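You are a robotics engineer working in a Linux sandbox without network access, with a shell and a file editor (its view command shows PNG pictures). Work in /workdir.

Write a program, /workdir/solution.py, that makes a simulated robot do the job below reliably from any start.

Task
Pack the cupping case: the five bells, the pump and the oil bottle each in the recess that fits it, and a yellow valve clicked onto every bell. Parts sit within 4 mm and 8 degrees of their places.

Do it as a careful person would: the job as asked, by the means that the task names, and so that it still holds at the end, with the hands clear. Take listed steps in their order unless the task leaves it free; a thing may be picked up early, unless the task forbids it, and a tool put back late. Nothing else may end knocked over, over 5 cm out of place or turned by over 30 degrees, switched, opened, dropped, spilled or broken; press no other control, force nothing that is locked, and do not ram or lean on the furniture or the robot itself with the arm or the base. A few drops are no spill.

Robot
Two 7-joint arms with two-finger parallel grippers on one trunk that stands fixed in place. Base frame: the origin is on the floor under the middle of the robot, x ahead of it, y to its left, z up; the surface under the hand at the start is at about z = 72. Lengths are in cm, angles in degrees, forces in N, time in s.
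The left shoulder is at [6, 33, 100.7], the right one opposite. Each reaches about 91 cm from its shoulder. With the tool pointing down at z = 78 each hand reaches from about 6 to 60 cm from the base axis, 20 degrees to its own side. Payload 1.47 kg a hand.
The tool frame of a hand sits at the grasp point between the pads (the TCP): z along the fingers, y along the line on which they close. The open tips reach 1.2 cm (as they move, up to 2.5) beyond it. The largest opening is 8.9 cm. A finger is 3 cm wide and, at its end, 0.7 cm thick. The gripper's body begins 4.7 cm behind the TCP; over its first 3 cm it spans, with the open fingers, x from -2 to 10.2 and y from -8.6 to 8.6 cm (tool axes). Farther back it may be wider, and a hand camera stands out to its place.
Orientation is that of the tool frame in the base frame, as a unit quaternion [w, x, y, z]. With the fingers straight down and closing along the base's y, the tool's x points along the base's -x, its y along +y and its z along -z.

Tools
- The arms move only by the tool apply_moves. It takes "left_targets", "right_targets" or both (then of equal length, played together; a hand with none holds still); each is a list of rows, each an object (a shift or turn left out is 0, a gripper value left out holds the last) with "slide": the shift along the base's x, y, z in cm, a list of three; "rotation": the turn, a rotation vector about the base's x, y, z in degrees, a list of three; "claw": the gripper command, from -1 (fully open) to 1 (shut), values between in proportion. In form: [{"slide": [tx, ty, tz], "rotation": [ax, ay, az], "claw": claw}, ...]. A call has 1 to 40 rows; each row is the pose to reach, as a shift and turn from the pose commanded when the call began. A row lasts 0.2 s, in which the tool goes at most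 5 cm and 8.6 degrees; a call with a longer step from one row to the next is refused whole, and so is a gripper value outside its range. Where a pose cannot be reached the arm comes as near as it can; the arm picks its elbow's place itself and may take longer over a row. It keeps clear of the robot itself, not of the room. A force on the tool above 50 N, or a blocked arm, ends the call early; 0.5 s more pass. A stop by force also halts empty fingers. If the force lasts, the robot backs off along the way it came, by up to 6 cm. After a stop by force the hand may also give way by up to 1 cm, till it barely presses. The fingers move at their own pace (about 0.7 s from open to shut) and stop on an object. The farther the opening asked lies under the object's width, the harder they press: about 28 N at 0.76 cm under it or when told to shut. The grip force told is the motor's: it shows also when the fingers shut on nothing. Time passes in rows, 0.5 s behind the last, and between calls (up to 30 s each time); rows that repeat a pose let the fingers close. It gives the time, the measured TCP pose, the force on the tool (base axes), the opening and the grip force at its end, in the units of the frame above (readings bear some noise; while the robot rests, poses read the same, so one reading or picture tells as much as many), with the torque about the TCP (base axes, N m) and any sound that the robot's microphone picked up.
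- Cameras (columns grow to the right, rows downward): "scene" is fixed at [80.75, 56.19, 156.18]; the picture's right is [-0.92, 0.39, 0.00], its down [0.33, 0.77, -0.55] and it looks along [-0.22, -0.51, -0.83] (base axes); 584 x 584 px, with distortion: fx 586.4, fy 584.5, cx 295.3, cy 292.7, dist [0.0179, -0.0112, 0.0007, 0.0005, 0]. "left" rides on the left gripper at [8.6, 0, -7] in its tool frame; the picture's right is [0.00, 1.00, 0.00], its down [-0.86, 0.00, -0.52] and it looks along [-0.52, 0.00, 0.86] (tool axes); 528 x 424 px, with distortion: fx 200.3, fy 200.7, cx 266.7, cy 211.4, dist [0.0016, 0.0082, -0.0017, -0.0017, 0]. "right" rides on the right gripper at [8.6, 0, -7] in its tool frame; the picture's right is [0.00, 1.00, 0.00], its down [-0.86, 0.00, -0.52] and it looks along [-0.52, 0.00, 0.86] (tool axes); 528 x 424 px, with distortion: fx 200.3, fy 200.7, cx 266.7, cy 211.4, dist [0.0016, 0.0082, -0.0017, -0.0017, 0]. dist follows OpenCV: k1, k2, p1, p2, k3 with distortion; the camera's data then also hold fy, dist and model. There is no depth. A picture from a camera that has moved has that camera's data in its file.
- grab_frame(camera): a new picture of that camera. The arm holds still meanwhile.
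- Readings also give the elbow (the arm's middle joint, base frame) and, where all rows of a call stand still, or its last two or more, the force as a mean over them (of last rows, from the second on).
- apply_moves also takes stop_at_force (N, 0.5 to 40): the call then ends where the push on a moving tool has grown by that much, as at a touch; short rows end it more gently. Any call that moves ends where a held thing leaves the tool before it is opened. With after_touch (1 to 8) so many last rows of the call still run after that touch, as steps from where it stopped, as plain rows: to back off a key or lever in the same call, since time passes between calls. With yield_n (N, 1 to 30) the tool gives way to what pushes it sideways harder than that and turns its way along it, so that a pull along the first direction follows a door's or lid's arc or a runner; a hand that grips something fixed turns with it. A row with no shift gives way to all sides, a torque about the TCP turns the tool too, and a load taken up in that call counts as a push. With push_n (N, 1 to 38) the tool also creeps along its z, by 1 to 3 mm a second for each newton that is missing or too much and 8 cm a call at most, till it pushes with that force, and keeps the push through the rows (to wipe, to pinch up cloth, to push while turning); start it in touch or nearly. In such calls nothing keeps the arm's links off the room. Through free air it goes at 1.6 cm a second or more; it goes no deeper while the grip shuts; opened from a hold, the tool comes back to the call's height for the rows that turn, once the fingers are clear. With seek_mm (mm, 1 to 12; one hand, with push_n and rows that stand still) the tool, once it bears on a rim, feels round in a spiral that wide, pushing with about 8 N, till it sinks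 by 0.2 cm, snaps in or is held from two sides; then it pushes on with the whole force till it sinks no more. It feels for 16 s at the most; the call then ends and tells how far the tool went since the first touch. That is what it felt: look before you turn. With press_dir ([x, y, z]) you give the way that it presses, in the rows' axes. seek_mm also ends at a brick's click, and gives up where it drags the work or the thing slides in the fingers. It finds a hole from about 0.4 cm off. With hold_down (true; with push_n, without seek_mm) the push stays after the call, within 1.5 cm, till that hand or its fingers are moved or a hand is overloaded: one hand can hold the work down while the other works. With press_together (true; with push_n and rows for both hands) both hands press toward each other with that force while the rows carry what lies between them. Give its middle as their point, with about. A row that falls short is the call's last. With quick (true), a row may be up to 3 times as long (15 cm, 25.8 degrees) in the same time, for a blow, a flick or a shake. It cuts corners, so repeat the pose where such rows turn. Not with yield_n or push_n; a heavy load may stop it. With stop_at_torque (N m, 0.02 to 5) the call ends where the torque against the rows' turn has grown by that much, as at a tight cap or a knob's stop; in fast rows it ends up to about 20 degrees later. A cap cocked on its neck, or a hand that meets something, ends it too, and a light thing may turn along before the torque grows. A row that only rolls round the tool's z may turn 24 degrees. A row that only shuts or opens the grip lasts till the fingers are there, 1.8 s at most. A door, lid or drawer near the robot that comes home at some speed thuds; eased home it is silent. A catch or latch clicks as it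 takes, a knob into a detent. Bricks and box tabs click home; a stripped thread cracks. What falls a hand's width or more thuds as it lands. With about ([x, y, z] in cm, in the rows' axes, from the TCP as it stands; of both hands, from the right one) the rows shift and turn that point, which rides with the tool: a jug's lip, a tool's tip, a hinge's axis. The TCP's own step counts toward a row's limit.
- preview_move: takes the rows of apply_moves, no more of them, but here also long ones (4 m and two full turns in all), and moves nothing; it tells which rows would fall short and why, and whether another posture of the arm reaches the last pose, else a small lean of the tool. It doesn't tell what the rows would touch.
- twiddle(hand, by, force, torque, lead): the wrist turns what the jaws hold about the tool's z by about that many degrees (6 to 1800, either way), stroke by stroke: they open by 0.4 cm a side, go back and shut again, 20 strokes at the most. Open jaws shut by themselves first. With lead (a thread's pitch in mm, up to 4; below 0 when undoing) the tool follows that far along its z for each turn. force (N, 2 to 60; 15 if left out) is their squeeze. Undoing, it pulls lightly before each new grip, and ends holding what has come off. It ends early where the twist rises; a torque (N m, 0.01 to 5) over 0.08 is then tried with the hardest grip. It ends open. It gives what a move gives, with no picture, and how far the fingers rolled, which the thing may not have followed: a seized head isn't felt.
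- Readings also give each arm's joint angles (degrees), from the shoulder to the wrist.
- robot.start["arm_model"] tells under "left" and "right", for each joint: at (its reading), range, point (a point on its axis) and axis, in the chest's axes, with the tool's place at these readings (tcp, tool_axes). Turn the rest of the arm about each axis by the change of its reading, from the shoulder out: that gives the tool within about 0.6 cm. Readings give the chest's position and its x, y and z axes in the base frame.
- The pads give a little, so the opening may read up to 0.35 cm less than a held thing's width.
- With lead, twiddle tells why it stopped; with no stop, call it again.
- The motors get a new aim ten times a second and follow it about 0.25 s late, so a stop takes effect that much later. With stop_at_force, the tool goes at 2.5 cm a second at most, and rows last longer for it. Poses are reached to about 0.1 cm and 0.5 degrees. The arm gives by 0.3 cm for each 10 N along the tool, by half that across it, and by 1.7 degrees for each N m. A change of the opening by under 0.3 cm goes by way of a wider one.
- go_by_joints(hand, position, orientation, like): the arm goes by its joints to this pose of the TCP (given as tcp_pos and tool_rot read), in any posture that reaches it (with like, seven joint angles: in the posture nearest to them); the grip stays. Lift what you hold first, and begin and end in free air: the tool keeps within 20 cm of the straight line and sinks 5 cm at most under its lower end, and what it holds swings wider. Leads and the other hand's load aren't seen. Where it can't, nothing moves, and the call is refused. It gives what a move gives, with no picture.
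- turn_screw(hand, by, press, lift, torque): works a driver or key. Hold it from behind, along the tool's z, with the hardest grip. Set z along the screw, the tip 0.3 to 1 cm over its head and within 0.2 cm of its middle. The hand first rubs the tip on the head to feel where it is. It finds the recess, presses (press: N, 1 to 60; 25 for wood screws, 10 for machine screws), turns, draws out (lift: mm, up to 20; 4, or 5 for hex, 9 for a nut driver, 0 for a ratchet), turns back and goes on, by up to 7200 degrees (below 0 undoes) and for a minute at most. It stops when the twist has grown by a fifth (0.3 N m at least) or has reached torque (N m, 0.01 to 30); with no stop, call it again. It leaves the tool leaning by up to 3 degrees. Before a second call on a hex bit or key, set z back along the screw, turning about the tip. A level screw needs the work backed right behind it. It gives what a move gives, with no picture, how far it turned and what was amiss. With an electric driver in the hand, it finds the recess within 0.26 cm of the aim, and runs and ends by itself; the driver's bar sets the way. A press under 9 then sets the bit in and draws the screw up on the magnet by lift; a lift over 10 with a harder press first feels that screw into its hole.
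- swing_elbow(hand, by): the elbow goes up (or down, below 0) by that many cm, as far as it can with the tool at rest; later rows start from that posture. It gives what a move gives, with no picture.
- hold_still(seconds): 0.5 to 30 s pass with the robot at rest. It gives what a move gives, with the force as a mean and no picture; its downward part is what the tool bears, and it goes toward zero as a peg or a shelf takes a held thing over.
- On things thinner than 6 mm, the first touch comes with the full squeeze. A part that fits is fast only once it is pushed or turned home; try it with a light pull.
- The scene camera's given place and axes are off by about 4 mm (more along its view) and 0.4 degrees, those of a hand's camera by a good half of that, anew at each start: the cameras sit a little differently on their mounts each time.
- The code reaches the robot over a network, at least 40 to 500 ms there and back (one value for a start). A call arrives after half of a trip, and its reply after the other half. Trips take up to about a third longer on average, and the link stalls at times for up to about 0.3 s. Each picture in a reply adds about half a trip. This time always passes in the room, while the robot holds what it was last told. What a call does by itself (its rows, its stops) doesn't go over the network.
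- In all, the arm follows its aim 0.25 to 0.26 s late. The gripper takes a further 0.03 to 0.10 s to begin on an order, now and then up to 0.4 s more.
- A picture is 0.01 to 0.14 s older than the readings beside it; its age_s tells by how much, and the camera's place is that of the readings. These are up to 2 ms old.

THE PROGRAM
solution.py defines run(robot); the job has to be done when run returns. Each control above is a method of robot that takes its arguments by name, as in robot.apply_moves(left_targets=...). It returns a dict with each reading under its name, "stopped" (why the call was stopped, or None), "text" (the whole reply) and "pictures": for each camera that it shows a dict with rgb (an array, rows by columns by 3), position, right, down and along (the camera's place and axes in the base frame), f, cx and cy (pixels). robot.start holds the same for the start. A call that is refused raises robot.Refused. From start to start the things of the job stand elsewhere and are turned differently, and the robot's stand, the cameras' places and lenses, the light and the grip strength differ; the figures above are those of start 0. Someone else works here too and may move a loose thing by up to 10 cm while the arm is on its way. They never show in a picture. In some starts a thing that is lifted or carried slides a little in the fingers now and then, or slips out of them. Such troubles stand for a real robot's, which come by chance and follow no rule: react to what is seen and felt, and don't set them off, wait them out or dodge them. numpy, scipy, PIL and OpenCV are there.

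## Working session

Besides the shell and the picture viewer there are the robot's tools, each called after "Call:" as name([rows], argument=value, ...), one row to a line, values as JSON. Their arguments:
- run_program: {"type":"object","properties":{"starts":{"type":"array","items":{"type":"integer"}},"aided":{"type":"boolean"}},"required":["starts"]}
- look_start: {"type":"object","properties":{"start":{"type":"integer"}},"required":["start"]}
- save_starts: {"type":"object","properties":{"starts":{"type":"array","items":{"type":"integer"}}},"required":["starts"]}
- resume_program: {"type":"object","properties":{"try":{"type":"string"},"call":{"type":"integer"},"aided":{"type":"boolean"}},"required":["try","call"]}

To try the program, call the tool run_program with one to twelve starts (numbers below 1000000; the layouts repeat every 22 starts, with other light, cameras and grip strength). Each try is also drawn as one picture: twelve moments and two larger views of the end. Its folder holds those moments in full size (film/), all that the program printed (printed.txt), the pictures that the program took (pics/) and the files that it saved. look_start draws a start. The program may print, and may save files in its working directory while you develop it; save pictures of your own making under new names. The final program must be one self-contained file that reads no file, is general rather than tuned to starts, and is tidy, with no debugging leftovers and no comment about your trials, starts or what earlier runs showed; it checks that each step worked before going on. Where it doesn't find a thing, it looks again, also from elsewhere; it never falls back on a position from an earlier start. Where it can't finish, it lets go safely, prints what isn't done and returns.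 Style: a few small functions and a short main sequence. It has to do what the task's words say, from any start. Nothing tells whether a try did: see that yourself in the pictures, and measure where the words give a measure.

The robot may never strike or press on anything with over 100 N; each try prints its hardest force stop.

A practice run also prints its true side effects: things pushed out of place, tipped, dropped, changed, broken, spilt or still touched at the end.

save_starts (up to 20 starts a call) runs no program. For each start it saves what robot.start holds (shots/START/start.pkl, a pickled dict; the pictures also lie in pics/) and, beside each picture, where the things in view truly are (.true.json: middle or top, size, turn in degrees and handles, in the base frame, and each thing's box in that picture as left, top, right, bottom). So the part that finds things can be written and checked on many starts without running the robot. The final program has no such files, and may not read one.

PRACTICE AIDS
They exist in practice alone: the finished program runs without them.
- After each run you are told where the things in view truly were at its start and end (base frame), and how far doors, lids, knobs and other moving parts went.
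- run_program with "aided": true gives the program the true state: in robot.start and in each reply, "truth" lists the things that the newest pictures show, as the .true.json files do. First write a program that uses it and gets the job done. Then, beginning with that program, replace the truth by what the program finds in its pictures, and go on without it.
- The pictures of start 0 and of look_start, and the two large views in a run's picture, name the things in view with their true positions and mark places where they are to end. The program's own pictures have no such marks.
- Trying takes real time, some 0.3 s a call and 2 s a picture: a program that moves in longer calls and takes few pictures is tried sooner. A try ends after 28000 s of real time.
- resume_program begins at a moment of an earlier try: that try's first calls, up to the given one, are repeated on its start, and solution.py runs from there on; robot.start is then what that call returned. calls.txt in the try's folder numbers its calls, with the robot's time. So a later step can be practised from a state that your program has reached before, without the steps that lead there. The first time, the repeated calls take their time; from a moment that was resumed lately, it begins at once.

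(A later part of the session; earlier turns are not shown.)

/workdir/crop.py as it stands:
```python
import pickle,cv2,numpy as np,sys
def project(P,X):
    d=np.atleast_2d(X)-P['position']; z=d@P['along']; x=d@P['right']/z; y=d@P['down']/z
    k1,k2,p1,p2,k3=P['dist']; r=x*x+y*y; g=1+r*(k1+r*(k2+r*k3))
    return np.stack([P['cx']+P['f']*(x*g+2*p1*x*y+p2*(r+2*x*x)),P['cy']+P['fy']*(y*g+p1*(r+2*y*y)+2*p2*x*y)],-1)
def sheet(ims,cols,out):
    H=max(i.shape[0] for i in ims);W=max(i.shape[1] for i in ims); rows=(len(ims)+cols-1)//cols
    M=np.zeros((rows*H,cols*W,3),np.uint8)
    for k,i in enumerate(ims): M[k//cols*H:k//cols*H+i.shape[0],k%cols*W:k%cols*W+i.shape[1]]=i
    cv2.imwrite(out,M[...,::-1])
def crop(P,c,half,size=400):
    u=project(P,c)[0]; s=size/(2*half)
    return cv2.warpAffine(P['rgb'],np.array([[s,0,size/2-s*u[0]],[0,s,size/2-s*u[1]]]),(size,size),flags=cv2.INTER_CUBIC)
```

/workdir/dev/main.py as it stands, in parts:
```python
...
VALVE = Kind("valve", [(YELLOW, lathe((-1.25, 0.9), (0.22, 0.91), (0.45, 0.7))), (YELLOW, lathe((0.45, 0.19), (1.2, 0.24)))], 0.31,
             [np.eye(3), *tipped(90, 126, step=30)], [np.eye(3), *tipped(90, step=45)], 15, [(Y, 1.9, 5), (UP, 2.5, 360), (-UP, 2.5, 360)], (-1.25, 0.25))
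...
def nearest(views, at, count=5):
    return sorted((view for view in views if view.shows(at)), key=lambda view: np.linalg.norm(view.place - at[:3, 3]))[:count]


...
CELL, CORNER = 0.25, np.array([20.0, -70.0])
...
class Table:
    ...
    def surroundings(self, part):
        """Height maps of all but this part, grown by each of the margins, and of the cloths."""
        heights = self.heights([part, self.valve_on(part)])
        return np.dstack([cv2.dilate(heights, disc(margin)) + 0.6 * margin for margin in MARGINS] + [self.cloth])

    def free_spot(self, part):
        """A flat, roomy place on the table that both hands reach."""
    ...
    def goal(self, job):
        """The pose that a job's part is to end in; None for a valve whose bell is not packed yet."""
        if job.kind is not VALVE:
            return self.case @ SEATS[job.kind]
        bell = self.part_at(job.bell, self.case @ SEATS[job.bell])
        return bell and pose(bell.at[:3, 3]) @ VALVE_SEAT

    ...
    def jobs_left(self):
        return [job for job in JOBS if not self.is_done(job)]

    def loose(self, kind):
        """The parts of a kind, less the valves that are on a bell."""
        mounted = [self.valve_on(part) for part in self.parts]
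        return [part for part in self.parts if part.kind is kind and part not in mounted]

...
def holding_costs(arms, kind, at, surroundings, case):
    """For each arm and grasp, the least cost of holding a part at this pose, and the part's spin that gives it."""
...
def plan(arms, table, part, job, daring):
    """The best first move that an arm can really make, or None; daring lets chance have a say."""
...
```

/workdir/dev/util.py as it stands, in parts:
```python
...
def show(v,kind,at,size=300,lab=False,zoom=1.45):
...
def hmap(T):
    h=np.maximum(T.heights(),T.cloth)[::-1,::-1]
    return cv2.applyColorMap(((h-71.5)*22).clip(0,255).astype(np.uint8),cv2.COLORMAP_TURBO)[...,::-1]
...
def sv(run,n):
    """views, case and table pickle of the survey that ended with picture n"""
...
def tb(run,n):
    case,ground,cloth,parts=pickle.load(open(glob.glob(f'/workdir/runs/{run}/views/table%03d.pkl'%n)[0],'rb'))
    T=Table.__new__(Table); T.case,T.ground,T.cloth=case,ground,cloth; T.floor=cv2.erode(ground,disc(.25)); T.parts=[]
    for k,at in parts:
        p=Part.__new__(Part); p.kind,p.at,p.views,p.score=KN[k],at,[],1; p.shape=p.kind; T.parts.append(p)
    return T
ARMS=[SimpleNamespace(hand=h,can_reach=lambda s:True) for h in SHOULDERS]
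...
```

```bash
cd /workdir; cp dev/main_v22.py solution.py; cp dev/main.py dev/main_028.py; for s in 1101 1104 1105 1106; do echo "== $s"; f=runs/028_start$s/log.txt; grep 'PRINT\|NONE' $f | cut -c1-120 | uniq -c | awk 'NR<=9'; n=$(grep -n SURVEY $f | tail -1 | cut -d: -f1); tail -n +$n $f | grep 'valve \[\|pump \[\|left:' | cut -c1-130; done
```

```text
== 1101
      1 PRINT CHAOS drop 5.8 cm bell [ 64.27 -14.31  85.73]
      1 PRINT Looking again: dropped.
      1 PRINT CHAOS drop 5.8 cm bell [ 39.24 -19.7   85.  ]
      1 PRINT Looking again: dropped.
      1 PRINT CHAOS drop 5.1 cm bell [71.93 10.76 80.42]
      1 PRINT Looking again: the 5.1 cm bell slipped out of the fingers.
      1 PLAN valve [49.72 -7.93 73.8 ] t126  NONE
      1 PLAN valve [49.38 -8.51 73.8 ] t126  NONE
      1 PLAN valve [49.77 -7.92 73.8 ] t126  NONE
    valve [65.26 13.93 80.75] t0 ERR [-0.04  0.03  0.15] true t0 y-118.0 s0.91
    valve [72.27 10.56 80.81] t1 ERR [-0.03  0.06  0.11] true t1 y101.0 s0.91
    valve [64.6  20.89 80.72] t1 ERR [-0.   -0.01  0.12] true t1 y33.0 s0.90
    valve [72.35  1.53 80.77] t2 ERR [-0.05  0.03  0.07] true t0 y175.0 s0.85
    pump [60.43 10.52 75.34] t0 ERR [0.03 0.02 0.04] true t0 y-90.0 s0.82
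    valve [49.45 -8.52 73.8 ] t126 ERR [-0.25 -0.52 -0.  ] true t126 y63.0 s0.49
   left: ['valve onto the 5.8 cm bell']
== 1104
      1 PRINT Looking again: the 5.1 cm bell slipped out of the fingers.
      1 PRINT CHAOS drop 3.7 cm bell [64.88  5.71 82.84]
      1 PRINT Looking again: the 3.7 cm bell slipped out of the fingers.
      1 PRINT CHAOS drop valve [71.14 -5.13 87.25]
      1 PRINT Looking again: dropped.
      1 PRINT CHAOS drop valve [62.71 -1.3  85.1 ]
      1 PRINT Looking again: dropped.
      2 PLAN valve [63.07 -1.72 76.52] t95  NONE
      1 PLAN valve [63.08 -1.7  76.35] t90  NONE
    valve [71.79  5.15 80.76] t2 ERR [-0.01  0.05  0.06] true t1 y66.0 s0.89
    valve [64.52  5.97 80.65] t3 ERR [0.02 0.07 0.05] true t0 y12.0 s0.89
    valve [ 72.35 -13.23  80.81] t0 ERR [-0.05  0.07  0.21] true t0 y-69.0 s0.88
    valve [65.46 -0.91 80.77] t1 ERR [0.06 0.09 0.17] true t1 y-27.0 s0.79
    pump [60.43 -4.33 75.34] t0 ERR [0.03 0.07 0.04] true t0 y-90.0 s0.75
    valve [63.1  -1.66 76.5 ] t91 ERR [-0.    0.14  0.1 ] true t90 y-156.0 s0.50
   left: ['valve onto the 5.1 cm bell']
== 1105
      1 PRINT CHAOS drop 3.7 cm bell [ 65.48 -21.96  86.77]
      1 PRINT Looking again: dropped.
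      1 PRINT CHAOS drop valve [71.88 -3.81 86.03]
      1 PRINT Looking again: dropped.
      1 PLAN valve [68.86 -9.84 73.8 ] t126  NONE
      1 PLAN valve [69.42 -9.41 73.8 ] t126  NONE
      1 PLAN valve [69.48 -9.34 73.79] t126  NONE
      1 PLAN valve [68.86 -9.75 73.8 ] t126  NONE
      1 PLAN valve [68.67 -9.53 73.8 ] t90  NONE
    valve [72.37  5.4  80.72] t2 ERR [-0.03  0.    0.02] true t1 y161.0 s0.92
    valve [71.82 14.93 80.8 ] t2 ERR [-0.08 -0.07  0.1 ] true t0 y-67.0 s0.90
    valve [72.38 -3.47 80.7 ] t1 ERR [-0.02  0.03 -0.  ] true t1 y12.0 s0.89
    valve [64.6  15.83 80.75] t4 ERR [ 0.   -0.07  0.15] true t0 y128.0 s0.87
    pump [60.28  5.4  75.33] t0 ERR [-0.02 -0.1   0.03] true t0 y-89.0 s0.68
    valve [69.46 -9.41 73.8 ] t126 ERR [ 0.26 -0.11 -0.6 ] true t43 y-6.0 s0.50
   left: ['valve onto the 3.0 cm bell']
== 1106
      1 PRINT CHAOS drop 5.8 cm bell [ 54.33 -19.25  85.28]
      1 PRINT Looking again: dropped.
      1 PRINT CHAOS drop 5.8 cm bell [67.46  1.17 85.55]
      1 PRINT Looking again: dropped.
      1 PRINT CHAOS drop 4.4 cm bell [ 71.85 -13.25  83.93]
      1 PRINT Looking again: the 4.4 cm bell slipped out of the fingers.
      1 PRINT Looking again: the 5.8 cm bell is not where it was.
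      1 PLAN valve [ 61.09 -35.62  72.9 ] t90  NONE
      1 PLAN valve [ 61.11 -35.68  72.9 ] t90  NONE
    valve [ 72.39 -13.44  80.68] t0 ERR [-0.01 -0.04 -0.02] true t0 y-19.0 s0.90
    valve [72.39 -4.41 80.75] t1 ERR [-0.01 -0.01  0.05] true t0 y108.0 s0.89
    valve [64.54  6.09 80.65] t1 ERR [ 0.04 -0.01  0.05] true t0 y-48.0 s0.88
    valve [65.46 -1.07 80.68] t2 ERR [ 0.06 -0.07  0.08] true t1 y53.0 s0.87
    pump [60.36 -4.62 75.19] t5 ERR [-0.04 -0.12 -0.11] true t0 y-90.0 s0.76
    valve [ 61.1  -35.61  72.9 ] t90 ERR [ 0.   -0.01 -0.1 ] true t86 y167.0 s0.72
   left: ['pump into its recess', 'valve onto the 5.8 cm bell']
```

```bash
cd /workdir/dev; cat > t34.py <<'EOF'
from util import *
def last(run): return int(sorted(glob.glob(f'/workdir/runs/{run}/views/table*.pkl'))[-1][-7:-4])
def case_of(s):
    R=f'028_start{s}'; n=last(R); T=tb(R,n); part=T.loose(VALVE)[0]; job=[j for j in T.jobs_left() if j.kind is VALVE][0]; return R,n,T,part,job
if __name__=='__main__':
  ims=[];maps=[]
  for s in (1101,1104,1105,1106):
    R,n,T,part,job=case_of(s); S=T.surroundings(part)
    c0,_=holding_costs(ARMS,VALVE,part.at,S,T.case); c1,_=holding_costs(ARMS,VALVE,T.goal(job),S,T.case)
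    m=plan(ARMS,T,part,job,0)
    print(s,part.at[:3,3],part.at[:3,2],'pick',np.isfinite(c0).sum(),'goal',np.isfinite(c1).sum(),'spot',T.free_spot(part),m and (m.arm.hand,m.job is not None))
    V,case=sv(R,n); near=nearest(V,part.at); ims.append(np.hstack([show(v,VALVE,part.at,260,zoom=6) for v in near[:4]]+[cv2.resize(cv2.getRectSubPix(hmap(T),(65,65),tuple((np.array(T.ground.shape)-1-(part.at[:2,3]-CORNER)/CELL)[::-1])),(260,260),interpolation=0)]))
  cv2.imwrite('/workdir/v/a.png',np.vstack(ims)[...,::-1])
EOF
python t34.py; grep -c preview ../runs/028_start1101/log.txt ../runs/028_start1106/log.txt
```

```text
1101 [49.45 -8.52 73.8 ] [-0.12 -0.8  -0.59] pick 1319 goal 234 spot [42.25  0.   72.  ] None
1104 [63.1  -1.66 76.5 ] [ 0.39 -0.92 -0.01] pick 0 goal 300 spot [42.25  0.   72.  ] None
1105 [69.46 -9.41 73.8 ] [ 0.79  0.16 -0.59] pick 0 goal 1359 spot [42.25  0.   72.  ] None
1106 [ 61.1  -35.61  72.9 ] [-0.1  -0.99 -0.  ] pick 231 goal 302 spot [42.25  0.   72.  ] ('right', False)
../runs/028_start1101/log.txt:0
../runs/028_start1106/log.txt:0
```

View /workdir/v/a.png

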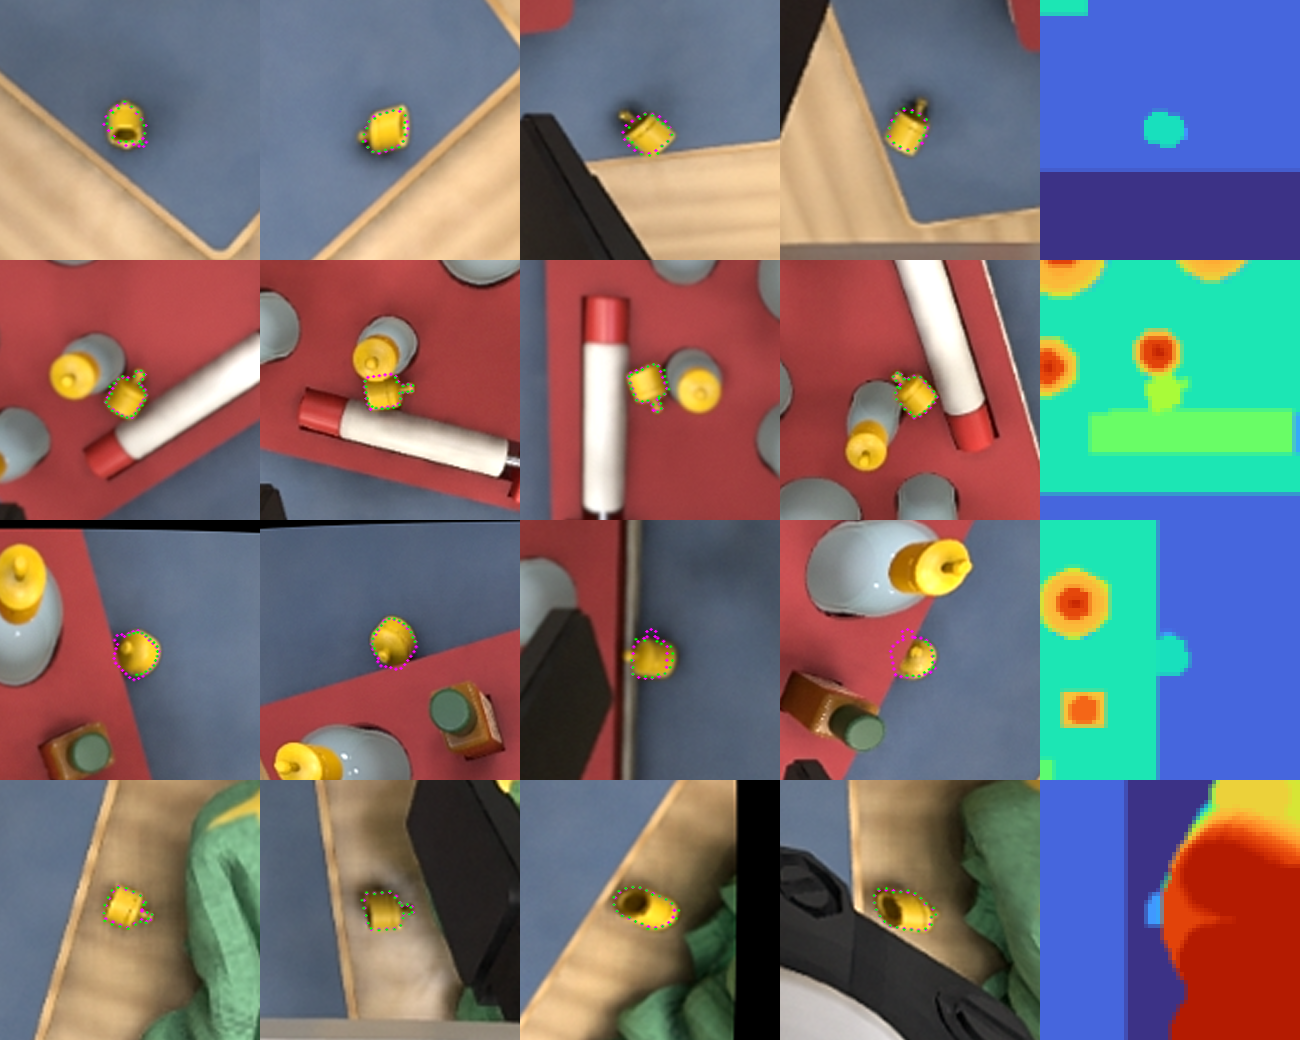

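```bash
cd /workdir; ls; ls dev; wc -l solution.py dev/main.py; diff solution.py dev/main_v22.py && echo same
```

```text
__pycache__
ba.py
col.py
col2.py
crop.py
dev
lib.py
mont.py
pics
runs
shots
solution.py
start0
tab.py
v
__pycache__
chaos.py
chaos_solution.py
dev_solution.py
ed.py
ends.py
exp_tilt.py
exp_tilt2.py
feat0.pkl
feat1.pkl
feat_a.pkl
feat_b.pkl
fin.py
hts.py
main.py
main_014.py
main_015.py
main_028.py
main_v20.py
main_v22.py
p1.py
p2.py
pool.pkl
see.py
seq.py
st.py
t1.py
t10.py
t11.py
t12.py
t13.py
t14.py
t15.py
t16.py
t17.py
t18.py
t19.py
t2.py
t20.py
t21.py
t22.py
t23.py
t3.py
t30.py
t31.py
t32.py
t33.py
t34.py
t4.py
t5.py
t5b.py
t6.py
t7.py
t8.py
t9.py
table0.pkl
table11.pkl
table17.pkl
table18.pkl
table27.pkl
table3.pkl
table31.pkl
table36.pkl
table37.pkl
table4.pkl
table6.pkl
table9.pkl
unused.py
util.py
valves.pkl
valves0.pkl
valves1.pkl
wrap.py
  1124 solution.py
  1165 dev/main.py
  2289 total
same
```

```bash
cd /workdir; sed -n 1,520p dev/main.py
```

```text
"""Packs the cupping case.

The hand cameras survey the table, and a model of each part is fitted to its outline in the pictures. Each part is then
carried to its place, by way of a free spot if it has to be stood up or handed over. A last survey checks the result.
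A pose is a 4 x 4 matrix in the base frame; lengths are in cm and angles in degrees.
"""
from collections import Counter, namedtuple
from contextlib import suppress
from copy import copy
from functools import cache

import cv2
import numpy as np
from scipy import ndimage
from scipy.spatial.transform import Rotation

X, Y, UP = np.eye(3)
DOWNWARD = np.diag([1.0, -1.0, -1.0])
TABLE, BOARD_TOP, CASE_TOP, RECESS_FLOOR = 72.0, 72.9, 75.45, 74.1
SHOULDERS = {"left": np.array([6, 33, 100.7]), "right": np.array([6, -33, 100.7])}
PARKED_JOINTS = [0, -30, 0, 145, 0, 45, 0]
CABINET_FRONT, CABINET_BOTTOM = 21.5, 97.5
OPEN, FINGER_ROOM, PALM_ROW = 8.88, 1.1, 366
MARGINS, MARGIN_COSTS = (0.25, 0.5, 1.25), (1.2, 0.5)
TALLEST, TALLEST_PART, HOVER = 82.5, 79.5, 6
ROUNDS = 14
SNUGLY, ROUGHLY = (0.3, 0.27, 5.2), (0.5, 0.8, 25)
SEARCH = 0.2 * np.array([(x, y, 0) for x, y in ((0, 0), (0, 1), (0, -1), (1, 0), (-1, 0), (1, 1), (-1, -1), (1, -1), (-1, 1), (0, 2), (0, -2), (2, 0), (-2, 0))])
RANDOM = np.random.default_rng(0)

# The case seen from its middle. Round recesses: bell width: (x, y, radius). Others: (x, y, half length, half width).
ROUND_RECESSES = {5.8: (4.15, 8.93, 3.0), 5.1: (4.73, -0.5, 2.65), 4.4: (4.75, -9.45, 2.3), 3.7: (-3.0, 9.92, 1.95), 3.0: (-2.21, 2.97, 1.6)}
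BOTTLE_RECESS, BARREL_SLOT, HANDLE_SLOT = (-1.81, -10.02, 1.16, 1.45), (-7.2, 0.25, 1.36, 6.9), (-7.2, -7.41, 2.45, 0.76)
CASE_FACE = (0, 0, 10.5, 14)

# Survey poses of the left hand, mirrored for the right: x and y from the case's middle, z, twist, tilt.
SURVEY = [(-22, 26, 93, 0, 25), (3, 26, 91, 0, 35), (6, 4, 90, 0, 35), (-6, 0, 88, 60, 15), (-6, 0, 88, -60, 15), (-24, 2, 92, 0, 25)]

UNSEEN, WOOD, BLUE, RED, GLASS, WHITE, YELLOW, AMBER, GREEN, OTHER = (1 << k for k in range(10))
GROUND = WOOD | BLUE | RED
VALVE_HUE = np.array([0.79, 0.61, 0.08])


class Trouble(Exception):
    """A step did not work out; the table has to be looked over again."""


# Geometry

def turn(axis, degrees):
    return Rotation.from_rotvec(np.multiply.outer(degrees, axis), degrees=True).as_matrix()


def turn_vector(axes):
    return Rotation.from_matrix(axes).as_rotvec(degrees=True)


def pose(place=(0, 0, 0), axes=np.eye(3)):
    matrix = np.zeros(np.broadcast_shapes(np.shape(place)[:-1], np.shape(axes)[:-2]) + (4, 4))
    matrix[..., :3, :3], matrix[..., :3, 3], matrix[..., 3, 3] = axes, place, 1
    return matrix


def carry(at, points):
    return points @ np.swapaxes(at[..., :3, :3], -1, -2) + at[..., None, :3, 3]


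def nudged(at, step):
    return pose(at[:3, 3] + step[:3], turn(step[3:], 1) @ at[:3, :3])


def raised(at, height):
    return pose(UP * height) @ at


def distance(one, other):
    return np.linalg.norm(one[..., :3, 3] - other[..., :3, 3], axis=-1)


def lean(at):
    return np.degrees(np.arccos(at[..., 2, 2].clip(-1, 1)))


def unit(vectors):
    return vectors / np.maximum(np.linalg.norm(vectors, axis=-1, keepdims=True), 1e-9)


def grid(*axes):
    return np.stack(np.meshgrid(*axes, indexing="ij"), -1)


def pointing(heading, tilt):
    """Tool axes with the camera toward heading and the fingers tilted that way from straight down."""
    return turn(UP, heading) @ turn(Y, -tilt) @ DOWNWARD


def lathe(*rings):
    circle = turn(UP, np.arange(7.5, 360, 15)) @ X
    return np.array([radius * circle + z * UP for z, radius in rings])


def block(half_x, half_y, low, high, corner=0.25):
    return lathe((low, corner), (high, corner)) + np.sign(lathe((0, 1))) * [half_x - corner, half_y - corner, 0]


# The hand's shape, in the tool frame

def tip_depth(opening):
    return np.sqrt(5.5 ** 2 - (opening / 2 - 0.9) ** 2) - 3.0


def fingers(opening, section):
    """Points of both fingers, from a section of (distance out from the pad, distance back from the tip)."""
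    return np.array([[(x, side * (opening / 2 + out), tip_depth(opening) - back) for out, back in section for x in np.linspace(-1.5, 1.5, 4)] for side in (-1, 1)])


PAD = [(0, 0), (0.7, 0), (1.3, 0.8), (1.4, 2), (1.5, 3.1), (1.5, 4.2), (0, 1), (0, 2), (0, 3.1), (0, 4.2)]
KNUCKLE = [(0, 4.2), (1.5, 4.2), (2.4, 4.8), (3.2, 5.3), (4.0, 5.8), (4.8, 6.3), (4.2, 7.8), (0, 7.8)]
HOUSING = np.concatenate([
    [(x, y, z) for z, xs in ((-4.2, (-2.2, 0, 2.2)), (-6, (-3.2, 3.2)), (-8, (-3.6, 3.6)), (-11, (-4.2, 4.2)), (-14, (-4.5, 4.5))) for x in xs for y in np.linspace(-5.4, 5.4, 8)],
    [(x, y, z) for x, z in ((-4.8, -7.5), (-6.3, -7.5), (-6.3, -9.5), (-6.3, -12), (7, -6.8), (8.6, -5.8), (10.3, -5.7), (11.3, -7), (12, -8.6)) for y in np.linspace(-2.5, 2.5, 5)],
    lathe((-21, 8))[0] - 3.5 * X,
])


@cache
def hand_points(width):
    """The hand around a part of this width, from the approach till the fingers are shut on it."""
    return np.concatenate([*fingers(min(width + FINGER_ROOM, OPEN), PAD + KNUCKLE[2:]), *fingers(width, [(0.5, 0)]), HOUSING])


# The parts

def tipped(*angles, rolls=(0,), step=20):
    return [heading @ turn(Y, angle) @ turn(UP, roll) for angle in angles for roll in rolls for heading in turn(UP, np.arange(0, 360, step))]


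class Kind:
    """A kind of part, about its middle and with z along its axis.

    pieces: convex rings of points with their colours; sure: the share of its outline that has to be seen;
    rests: the ways it can lie; stops: the ways to set it down for a new grasp; spin: the turn about z that leaves it the same;
    closings: (axis along which the fingers can close, width there, step of the approach angle); band: the stretch of z to hold it by.
    """

    def __init__(self, name, pieces, sure, rests, stops, spin, closings, band):
        self.kind, self.name, self.pieces, self.sure = self, name, pieces, sure
        self.rests, self.stops, self.width = np.array(rests), stops, closings[0][1]
        self.points = np.concatenate([rings.reshape(-1, 3) for _, rings in pieces])
        self.spins = pose(axes=turn(UP, np.arange(0, 360, spin)))
        options = [self.grasps_about(axis, width, angle, band) for axis, width, step in closings for angle in range(0, 360, step)]
        self.grasps, self.grasp_costs, self.grasp_widths = map(np.array, zip(*options))

    def shaped(self, pieces):
        """The same kind of part with another look."""
        shape = copy(self)
        shape.pieces = pieces
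        return shape

    def least_score(self, daring):
        return self.sure * 0.92 ** daring

    def grasps_about(self, axis, width, angle, band):
        """Tool poses of one orientation, each with a cost for how little of the part the pads would hold."""
        across = np.cross(axis, UP) if abs(axis[2]) < 0.5 else X
        axes = np.c_[across, axis, np.cross(across, axis)] @ turn(Y, angle)
        line = np.linspace(*band, 15)[:, None] * UP
        middle = line.mean(0) if abs(axis[2]) < 0.5 else np.zeros(3)
        offsets = grid(np.linspace(-1.2, 1.2, 7), [0], tip_depth(width) - np.arange(0, 2.8, 0.22)).reshape(-1, 3)
        tools = pose(middle - offsets @ axes.T, axes)
        x, _, z = np.moveaxis(carry(np.linalg.inv(tools), line), -1, 0)
        held = (np.minimum(1.5 - abs(x), 2 - abs(tip_depth(width) - 2 - z)) / 0.7).clip(0, 1).mean(1) * (np.ptp(band) if abs(axis[2]) < 0.5 else 0.5)
        clear = carry(np.linalg.inv(tools), self.points)[..., 2].min(1) > -4
        return tools, np.where((held > 0.25) & clear, 1.2 / np.maximum(held, 0.25), np.inf), width


def bell(width):
    """A wide bell rolls onto its neck when laid on its side, so it is set down leaning instead and rights itself."""
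    wall = width / 2 - 0.1
    dome = [(z, 0.5 + (wall - 0.5) * share) for z, share in ((-2.75, 1), (0.3, 1), (0.75, 0.93), (1.42, 0.75), (1.93, 0.42), (2.2, 0))]
    pieces = [(GLASS | WHITE, lathe(*dome)), (GLASS | WHITE, lathe((-3.17, width / 2), (-2.75, width / 2))), (WHITE, lathe((2.24, 0.53), (3.15, 0.5)))]
    ends, on_its_neck = [(UP, 6.4, 360), (-UP, 6.4, 360)] * (width < 3.5), 85 + 8.7 * width
    rests = [np.eye(3), *tipped(14, step=90), *tipped(91, on_its_neck)]
    stops = [np.eye(3), *(tipped(on_its_neck, on_its_neck - 108, step=45) if width > 5 else tipped(91, step=45))]
    return Kind(f"{width} cm bell", pieces, 0.6, rests, stops, 15, [(Y, width - 0.1, 5), *ends], (-2.7, 0.2))


BELLS = {width: bell(width) for width in ROUND_RECESSES}
VALVE = Kind("valve", [(YELLOW, lathe((-1.25, 0.9), (0.22, 0.91), (0.45, 0.7))), (YELLOW, lathe((0.45, 0.19), (1.2, 0.24)))], 0.31,
             [np.eye(3), *tipped(90, 126, step=30)], [np.eye(3), *tipped(90, step=45)], 15, [(Y, 1.9, 5), (UP, 2.5, 360), (-UP, 2.5, 360)], (-1.25, 0.25))
BOTTLE = Kind("oil bottle", [(AMBER | WHITE | OTHER, block(1.3, 1.0, -3.2, 1.7)), (GREEN, lathe((1.85, 0.79), (3.25, 0.79)))], 0.42,
              [*tipped(0, step=30)[:6], *tipped(90, rolls=(0, 90), step=15)], [*tipped(0, step=45)[:4], *tipped(90, rolls=(0, 90), step=45)], 180, [(Y, 2.1, 5), (X, 2.7, 5), (UP, 6.5, 15), (-UP, 6.5, 15)], (-2.8, 1.6))
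PUMP = Kind("pump", [(WHITE, lathe((-4.97, 1.26), (5.0, 1.26))), (RED, lathe((-7.5, 1.15), (-4.97, 1.22))), (RED, block(2.27, 1.1, 6.33, 7.45))], 0.45,
            tipped(90, rolls=(90,), step=8), tipped(90, rolls=(90,), step=45), 180, [(turn(UP, roll) @ X, 2.5, 10) for roll in (0, -9, 9, -18, 18)], (-2.5, 2.5))

SEATS = {BELLS[width]: pose([x, y, RECESS_FLOOR + 3.2 - CASE_TOP]) for width, (x, y, _) in ROUND_RECESSES.items()}
SEATS[PUMP] = pose([BARREL_SLOT[0], -0.5, RECESS_FLOOR + 1.25 - CASE_TOP], turn(X, 90))
SEATS[BOTTLE] = pose([*BOTTLE_RECESS[:2], RECESS_FLOOR + 3.25 - CASE_TOP], turn(UP, 90))
VALVE_SEAT = pose(3.4 * UP)
CAP = [(colours, carry(VALVE_SEAT, rings)) for colours, rings in VALVE.pieces]
SHAPES = {kind: [kind] for kind in (VALVE, BOTTLE, PUMP)} | {kind: [kind, kind.shaped(kind.pieces[:2] + CAP)] for kind in BELLS.values()}
SHADED_VALVE = VALVE.shaped([(YELLOW | AMBER, rings) for _, rings in VALVE.pieces])
DROPS = {PUMP: 0.7}  # The fingers cannot enter its slot, so it falls the last bit.

# Where to look for parts: kinds, a colour, its place on their axis, and the size, spacing and number of its patches.
CLUES = [(BELLS.values(), GLASS, -0.5, 0.8, 4, 8), ([VALVE], YELLOW, -0.4, 0.4, 1.8, 12), ([BOTTLE], GREEN, 2.5, 0.3, 2, 3), ([BOTTLE], AMBER, -0.7, 0.6, 3, 2), ([PUMP], WHITE, -0.3, 0.7, 4, 4)]


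def misfit(kind, at, goal):
    """How far a part is from its goal: across, in height and in angle."""
    offset, angles = (at - goal)[:3, 3], np.linalg.norm(turn_vector((goal @ kind.spins)[:, :3, :3] @ at[:3, :3].T), axis=1)
    return np.array([np.hypot(*offset[:2]), abs(offset[2]), lean(np.linalg.inv(goal) @ at) if len(angles) > 2 else angles.min()])


# Pictures

def colour_gains(pictures):
    """Gains that take the camera's colour cast out, judged by the wood and the board."""
    pixels = np.concatenate([picture["rgb"][:240:3, ::3].reshape(-1, 3) for picture in pictures]) + 1.0
    red, blue = np.log(pixels[:, ::2] / pixels[:, 1:2]).T
    wood, board = pixels[(red > 0) & (red < 0.45) & (blue < -0.12) & (blue > -0.7)], pixels[(blue - red > 0.1) & (blue > 0)]
    if min(len(wood), len(board)) < 50:
        return np.ones(3)
    return np.sqrt([190, 155, 110] / np.median(wood, 0) * [96, 110, 130] / np.median(board, 0))


def label_colours(rgb):
    log = np.log(cv2.GaussianBlur(rgb, (0, 0), 0.7) + 4)
    red, blue, light = log[..., 0] - log[..., 1], log[..., 2] - log[..., 1], log.max(2)
    rules = {
        UNSEEN: light < 2.5,
        GREEN: (red < 0) & (blue < -0.07) & (red + blue < -0.17),
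        RED: (red > 0.42) & (blue > -0.3),
        YELLOW: (red > 0.05) & (red < 0.42) & (blue < np.maximum(-0.85, -0.4 - 1.6 * red)),
        AMBER: red > 0.28,
        BLUE: (red < -0.03) & (blue > 0.095),
        GLASS: (red < -0.03) & (red > -0.25),
        WHITE: (abs(red) < 0.1) & (abs(blue) < 0.14),
        WOOD: (red > 0.08) & (abs(blue + 1.6 * red) < 0.22),
    }
    return np.select(list(rules.values()), list(rules), OTHER).astype(np.uint16)


def hull_of(pixels):
    return cv2.convexHull(pixels.clip(-2000, 2000).round().astype(np.int32))


class View:
    """An undistorted, colour-labelled picture of a hand camera, with the hand itself masked out."""

    def __init__(self, picture, gains, mount, ground=None):
        self.hand, self.ground = picture["hand"], ground
        self.lens = np.array([[picture["f"], 0, picture["cx"]], [0, picture["fy"], picture["cy"]], [0, 0, 1]])
        maps = cv2.initUndistortRectifyMap(self.lens, np.array(picture["dist"]), None, self.lens, picture["rgb"].shape[1::-1], cv2.CV_32FC1)
        balanced = picture["rgb"] * np.where(picture["rgb"].min(2, keepdims=True) > 235, gains.mean(), gains)
        self.rgb = cv2.remap(balanced.astype(np.float32), *maps, cv2.INTER_CUBIC).clip(0)
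        self.nominal = pose(picture["position"], np.array([picture[axis] for axis in ("right", "down", "along")]).T)
        self.mount(mount)
        hand = np.zeros(self.rgb.shape[:2], np.uint8)
        for piece in (*fingers(picture["opening"], PAD), *fingers(picture["opening"], KNUCKLE)):
            cv2.fillConvexPoly(hand, hull_of(self.project(carry(picture["tool"], piece))), 1)
        self.labels = label_colours(self.rgb)
        self.labels[(cv2.dilate(hand, np.ones((17, 17))) > 0) & (self.rgb.max(2) < 75)] = UNSEEN
        self.labels[PALM_ROW:] = self.labels[0] = self.labels[:, [0, -1]] = UNSEEN

    def mount(self, error):
        at = self.nominal @ nudged(pose(), error)
        self.place, self.axes = at[:3, 3], at[:3, :3]

    def project(self, points):
        rays = (points - self.place) @ (self.axes @ self.lens.T)
        return rays[..., :2] / np.maximum(rays[..., 2:], 0.01)

    def pixels_per_cm(self, at):
        return self.lens[0, 0] / max(5, (at[:3, 3] - self.place) @ self.axes[:, 2])

    def label_at(self, pixels):
        rows, columns = self.labels.shape
        return self.labels[(pixels[..., 1] + 0.5).clip(0, rows - 1).astype(int), (pixels[..., 0] + 0.5).clip(0, columns - 1).astype(int)]

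    def behind_case(self, points):
        entries = points + (self.place - points) * (CASE_TOP - points[:, 2:]) / (self.place[2] - points[:, 2:])
        return (points[:, 2] < CASE_TOP - 0.25) & (height_at(self.ground, entries) > CASE_TOP - 0.1)

    def shows(self, at):
        return self.label_at(self.project(at[:3, 3])) != UNSEEN and (at[:3, 3] - self.place) @ self.axes[:, 2] > 5


def labels_at(views, points):
    return np.array([view.label_at(view.project(points)) for view in views])


def share(labels, colours):
    """Of the views that see a point, the share that see it in one of these colours."""
    return ((labels & colours) > 0).sum(0) / ((labels != UNSEEN).sum(0) + 0.3)


def nearest(views, at, count=5):
    return sorted((view for view in views if view.shows(at)), key=lambda view: np.linalg.norm(view.place - at[:3, 3]))[:count]


# Fitting outlines to edges

Edges = namedtuple("Edges", "points rates offsets found seen")


def find_edges(view, points, normals, reach, colours=None):
    """Looks up to reach px along each normal for the border of these colours, or else of the case's bright red top.

    offsets tell how far out it lies (px), rates how many px that changes for each cm the point moves along x, y and z.
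    """
    def beside(mask, outward):
        return ndimage.convolve1d((mask > 0) * 1.0, ([0] * 8 + [0.2] * 5)[::-1 if outward else 1], 1, mode="nearest")

    pixels, steps, each = view.project(points), np.arange(-reach - 3, reach + 3.1, 0.5), np.arange(len(points))
    probes = (pixels[:, None] + steps[:, None] * normals[:, None]).astype(np.float32)
    labels = view.label_at(probes)
    slope = 2 * ndimage.gaussian_filter1d(cv2.remap(view.rgb, probes[..., 0], probes[..., 1], cv2.INTER_LINEAR), 1.5, 1, 1, mode="nearest")
    if colours is None:
        strength = (slope[..., 1] - slope[..., 0]) * (beside(labels & RED, False) > 0.7) * (beside(labels & (GLASS | YELLOW), True) < 0.5)
    else:
        shading = 0.85 * (slope @ VALVE_HUE)[..., None] * VALVE_HUE * (colours == YELLOW)
        strength = np.linalg.norm(slope - shading, axis=2) * (beside(labels & colours, False) - beside(labels & colours, True))
    strength = strength.clip(0) * ~ndimage.maximum_filter1d(labels == UNSEEN, 9, 1)
    best = (strength * np.exp(-(steps / reach) ** 2))[:, 6:-6].argmax(1) + 6
    before, peak, after = (strength[each, best + k] for k in (-1, 0, 1))
    offsets = steps[best] + (0.25 * (after - before) / np.maximum(2 * peak - before - after, 1e-6)).clip(-0.5, 0.5)
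    rates = np.stack([((view.project(points + 0.01 * axis) - pixels) * normals).sum(1) * 100 for axis in np.eye(3)], 1)
    seen = (labels[:, abs(steps) < 2.1] != UNSEEN).all(1) & ((colours != RED) | (labels[:, -1] & (WOOD | BLUE | WHITE) > 0))
    if colours:
        seen &= ~view.behind_case(points)
    return Edges(points, rates, offsets, seen & (peak > 3), seen)


def outline(view, points):
    """Evenly spread points on a convex piece's outline in a view, with their outward normals."""
    pixels = view.project(points)
    corners = cv2.convexHull(pixels.astype(np.float32), returnPoints=False)[:, 0]
    corners = np.r_[corners, corners[0]]
    sides = np.diff(pixels[corners], axis=0)
    way = np.r_[0, np.linalg.norm(sides, axis=1).cumsum()]
    marks = np.linspace(0, way[-1], int(np.clip(way[-1] / 3, 8, 70)), endpoint=False)
    normals = unit(sides[np.searchsorted(way, marks, "right") - 1][:, ::-1] * [1, -1])
    return np.stack([np.interp(marks, way, column) for column in points[corners].T], 1), normals


def outlines(view, kind, at):
    """Each piece's outline, less what lies within another piece that is in front of it or of the same colour."""
    eye = (view.place - at[:3, 3]) @ at[:3, 2]
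    pieces = [(colours, rings[:, 0, 2], *outline(view, carry(at, rings.reshape(-1, 3)))) for colours, rings in kind.pieces]
    for colours, levels, points, normals in pieces:
        free = np.ones(len(points), bool)
        for other_colours, other_levels, others, sides in pieces:
            in_front = eye > levels.max() if other_levels.mean() > levels.mean() else eye < levels.min()
            if others is not points and (in_front or other_colours == colours):
                free &= (view.project(points) @ sides.T - (view.project(others) * sides).sum(1)).max(1) > 0
        if free.any():
            yield colours, points[free], normals[free]


def joined(edges):
    return Edges(*map(np.concatenate, zip(*edges)))


def part_edges(view, kind, at, reach):
    pixels = max(2, round(reach * view.pixels_per_cm(at)))
    return joined(find_edges(view, points, normals, pixels, colours) for colours, points, normals in outlines(view, kind, at))


def levers(edges, pivot):
    """How the found edges' offsets change with a shift and a turn about the pivot."""
    return np.c_[edges.rates, np.radians(np.cross(edges.points - pivot, edges.rates))][edges.found]


def robust_step(rows, offsets, scale, prior, pull):
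    """The step that best explains the offsets, outliers aside, against a prior that draws it toward pull."""
    step = np.zeros(len(pull))
    for spread in (4 * scale, 2 * scale, scale, scale):
        weighted = rows.T / (1 + ((offsets - rows @ step) / spread) ** 2)
        step = np.linalg.solve(weighted @ rows + prior, weighted @ offsets + prior @ pull)
    return step


def fit(views, kind, start, spread, frame=np.eye(3)):
    """Moves a part from start, which is trusted to spread (cm, then degrees, along frame's axes), onto its edges."""
    axes = np.kron(np.eye(2), frame)
    at, moved, prior = start, np.zeros(6), 4 * axes / np.square(spread) @ axes.T
    for reach in (0.6, 0.4, 0.25, 0.15, 0.15):
        edges = joined(part_edges(view, kind, at, reach) for view in views)
        step = robust_step(levers(edges, at[:3, 3]), edges.offsets[edges.found], 4 * reach, prior, -moved)
        at, moved = nudged(at, step), moved + step
    return at


def support(views, kind, at):
    """The share of the part's visible outline that lies on an edge of its colours."""
    edges = joined(part_edges(view, kind, at, 0.25) for view in views)
    close = abs(edges.offsets) < np.maximum(1, 0.1 * np.linalg.norm(edges.rates, axis=1))
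    return (edges.found & close).sum() / (edges.seen.sum() + 10)


def mismatch(views, kind, at):
    """The share of the part's visible outline that has ground just inside it or the part's colours just outside."""
    marks = []
    for view in views:
        for colours, points, normals in outlines(view, kind, at):
            inside, outside = (view.label_at(view.project(points) + step * view.pixels_per_cm(at) * normals) for step in (-0.15, 0.2))
            marks += list(((inside & GROUND) | (outside & colours))[(inside != UNSEEN) & ~view.behind_case(points)])
    return np.count_nonzero(marks) / (len(marks) + 1)


@cache
def case_outline():
    """Points along the edges of the case's red top, each with its direction away from the red."""
    ring = lathe((0, 1))[0]
    marks = [([x, y, 0] + radius * way, -way) for x, y, radius in ROUND_RECESSES.values() for way in ring]
    for (x, y, *half), sense in ((BOTTLE_RECESS, -1), (BARREL_SLOT, -1), (HANDLE_SLOT, -1), (CASE_FACE, 1)):
        for way, along in ((X, Y), (Y, X), (-X, Y), (-Y, X)):
            marks += [([x, y, 0] + (way + t * along) * [*half, 0], sense * way) for t in np.linspace(-0.8, 0.8, 3 + int(2 * along[:2] @ half))]
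    return np.array(marks).transpose(1, 0, 2)


def case_edges(view, case, reach):
    points, outward = carry(case, case_outline()[0]), case_outline()[1] @ case[:3, :3].T
    along = view.project(points + 0.01 * np.cross(UP, outward)) - view.project(points)
    return find_edges(view, points, unit(along[:, ::-1] * [-1, 1]), reach)


def fit_case(views, case, mounts, play=0.35):
    """Fits the case's pose, and within play the cameras' errors on their mounts, to the case's edges."""
    prior, errors = np.diag(1 / np.r_[1, 1, 1e-4, 1e-3, 1e-3, 3, [play] * 12] ** 2), np.zeros((2, 6))
    for reach in (7, 5, 4, 3, 2, 2):
        rows, offsets = [], []
        for view in views:
            edges = case_edges(view, case, reach)
            own = (-levers(edges, view.place).reshape(-1, 2, 3) @ view.axes).reshape(-1, 6)
            rows.append(np.hstack([levers(edges, case[:3, 3])] + [own * (hand == view.hand) for hand in mounts]))
            offsets += list(edges.offsets[edges.found])
        step = robust_step(np.vstack(rows), np.array(offsets), reach / 5, prior, -np.r_[np.zeros(6), errors.ravel()])
        case, errors = nudged(case, step[:6]), errors + step[6:].reshape(2, 6)
        fitted = {hand: mounts[hand] + error for hand, error in zip(mounts, errors)}
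        for view in views:
            view.mount(fitted[view.hand])
    return case, fitted, (np.abs(offsets) < 0.7).sum()


# Height maps of the table

CELL, CORNER = 0.25, np.array([20.0, -70.0])
PLAN = grid(np.arange(CORNER[0], 110, CELL), np.arange(CORNER[1], 70, CELL), [0.0])[:, :, 0]


def height_at(heights, points):
    cells = ((points[..., :2] - CORNER) / CELL + 0.5).astype(np.int32)
    return heights[cells[..., 0].clip(0, len(heights) - 1), cells[..., 1].clip(0, heights.shape[1] - 1)]


def draw(heights, points, height):
    cv2.fillConvexPoly(heights, hull_of((points.reshape(-1, 3)[:, 1::-1] - CORNER[::-1]) / CELL), float(height))


def disc(radius):
    return cv2.getStructuringElement(cv2.MORPH_ELLIPSE, (2 * round(radius / CELL) + 1,) * 2)


def rectangle_of(views, colour, height, bridge=False):
    """The pose and half sizes of the rectangle around the largest patch of a colour, with its long side along y.

    Patches that touch the bridge (a mask of the plan) count as one.
    """
    mask = ndimage.binary_opening(share(labels_at(views, PLAN + height * UP), colour) > 0.5, disc(0.25))
    patches = ndimage.label(mask | bridge)[0] * mask
    if not mask.any():
        raise Trouble("the case and its board are not in sight")
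    middle, size, angle = cv2.minAreaRect(np.argwhere(patches == np.bincount(patches[patches > 0]).argmax()).astype(np.int32))
    heading = (angle + 90 * (size[0] > size[1]) + 90) % 180 - 90
    return pose([*(CORNER + np.array(middle) * CELL), height], turn(UP, heading)), np.sort(size) * CELL / 2


def ground_heights(views, case):
    heights = np.full(PLAN.shape[:2], TABLE, np.float32)
    around_case = (abs(carry(np.linalg.inv(case), PLAN)[..., :2]) < np.add(CASE_FACE[2:], 3)).all(2)
    board, half = rectangle_of(views, BLUE, BOARD_TOP, around_case)
    draw(heights, carry(board, block(*half + 0.4, 0, 0)), BOARD_TOP)
    draw(heights, carry(case, block(10.9, 14.4, 0, 0)), CASE_TOP)
    for x, y, radius in ROUND_RECESSES.values():
        draw(heights, carry(case, lathe((0, radius - CELL)) + [x, y, 0]), RECESS_FLOOR)
    for x, y, *half in (BOTTLE_RECESS, BARREL_SLOT, HANDLE_SLOT):
        draw(heights, carry(case, block(*np.array(half) - CELL, 0, 0) + [x, y, 0]), RECESS_FLOOR)
    return heights


def cloth_heights(points, labels, ground):
    """The heights of things beside the board that are neither wood nor as small as a part."""
    filled = (share(labels, OTHER | GREEN | YELLOW | BLUE) > 0.55) & (share(labels, WOOD) < 0.2) & (height_at(ground, points) == TABLE)
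    tops, heights = (filled * points[..., 2]).max(2), np.zeros_like(ground)
    cells = ((points[:, :, 0, :2] - CORNER) / CELL + 0.5).astype(int).clip(0, np.array(ground.shape) - 1)
    heights[cells[..., 0], cells[..., 1]] = tops
    return cv2.morphologyEx(cv2.dilate(heights, np.ones((3, 3))), cv2.MORPH_OPEN, disc(2.25))


# Finding the parts

class Part:
    def __init__(self, shape, at, views, handicap=0.0):
        self.shape, self.kind, self.at, self.views = shape, shape.kind, at, views
        self.score = support(views, shape, at) - handicap


def peaks(points, score, blur, apart, count):
    score = ndimage.gaussian_filter(score, blur / 0.5, mode="constant")
    points, score = points[score > 0.18], score[score > 0.18]
    while score.any() and count:
        top = points[score.argmax()]
        score, count = score * (np.linalg.norm(points - top, axis=1) > apart), count - 1
        yield top


def guesses(views, kind, seed, anchor, thorough):
    """The standing poses and a few that cover most of the part's colours, with anchor (a place on its axis) near seed."""
```

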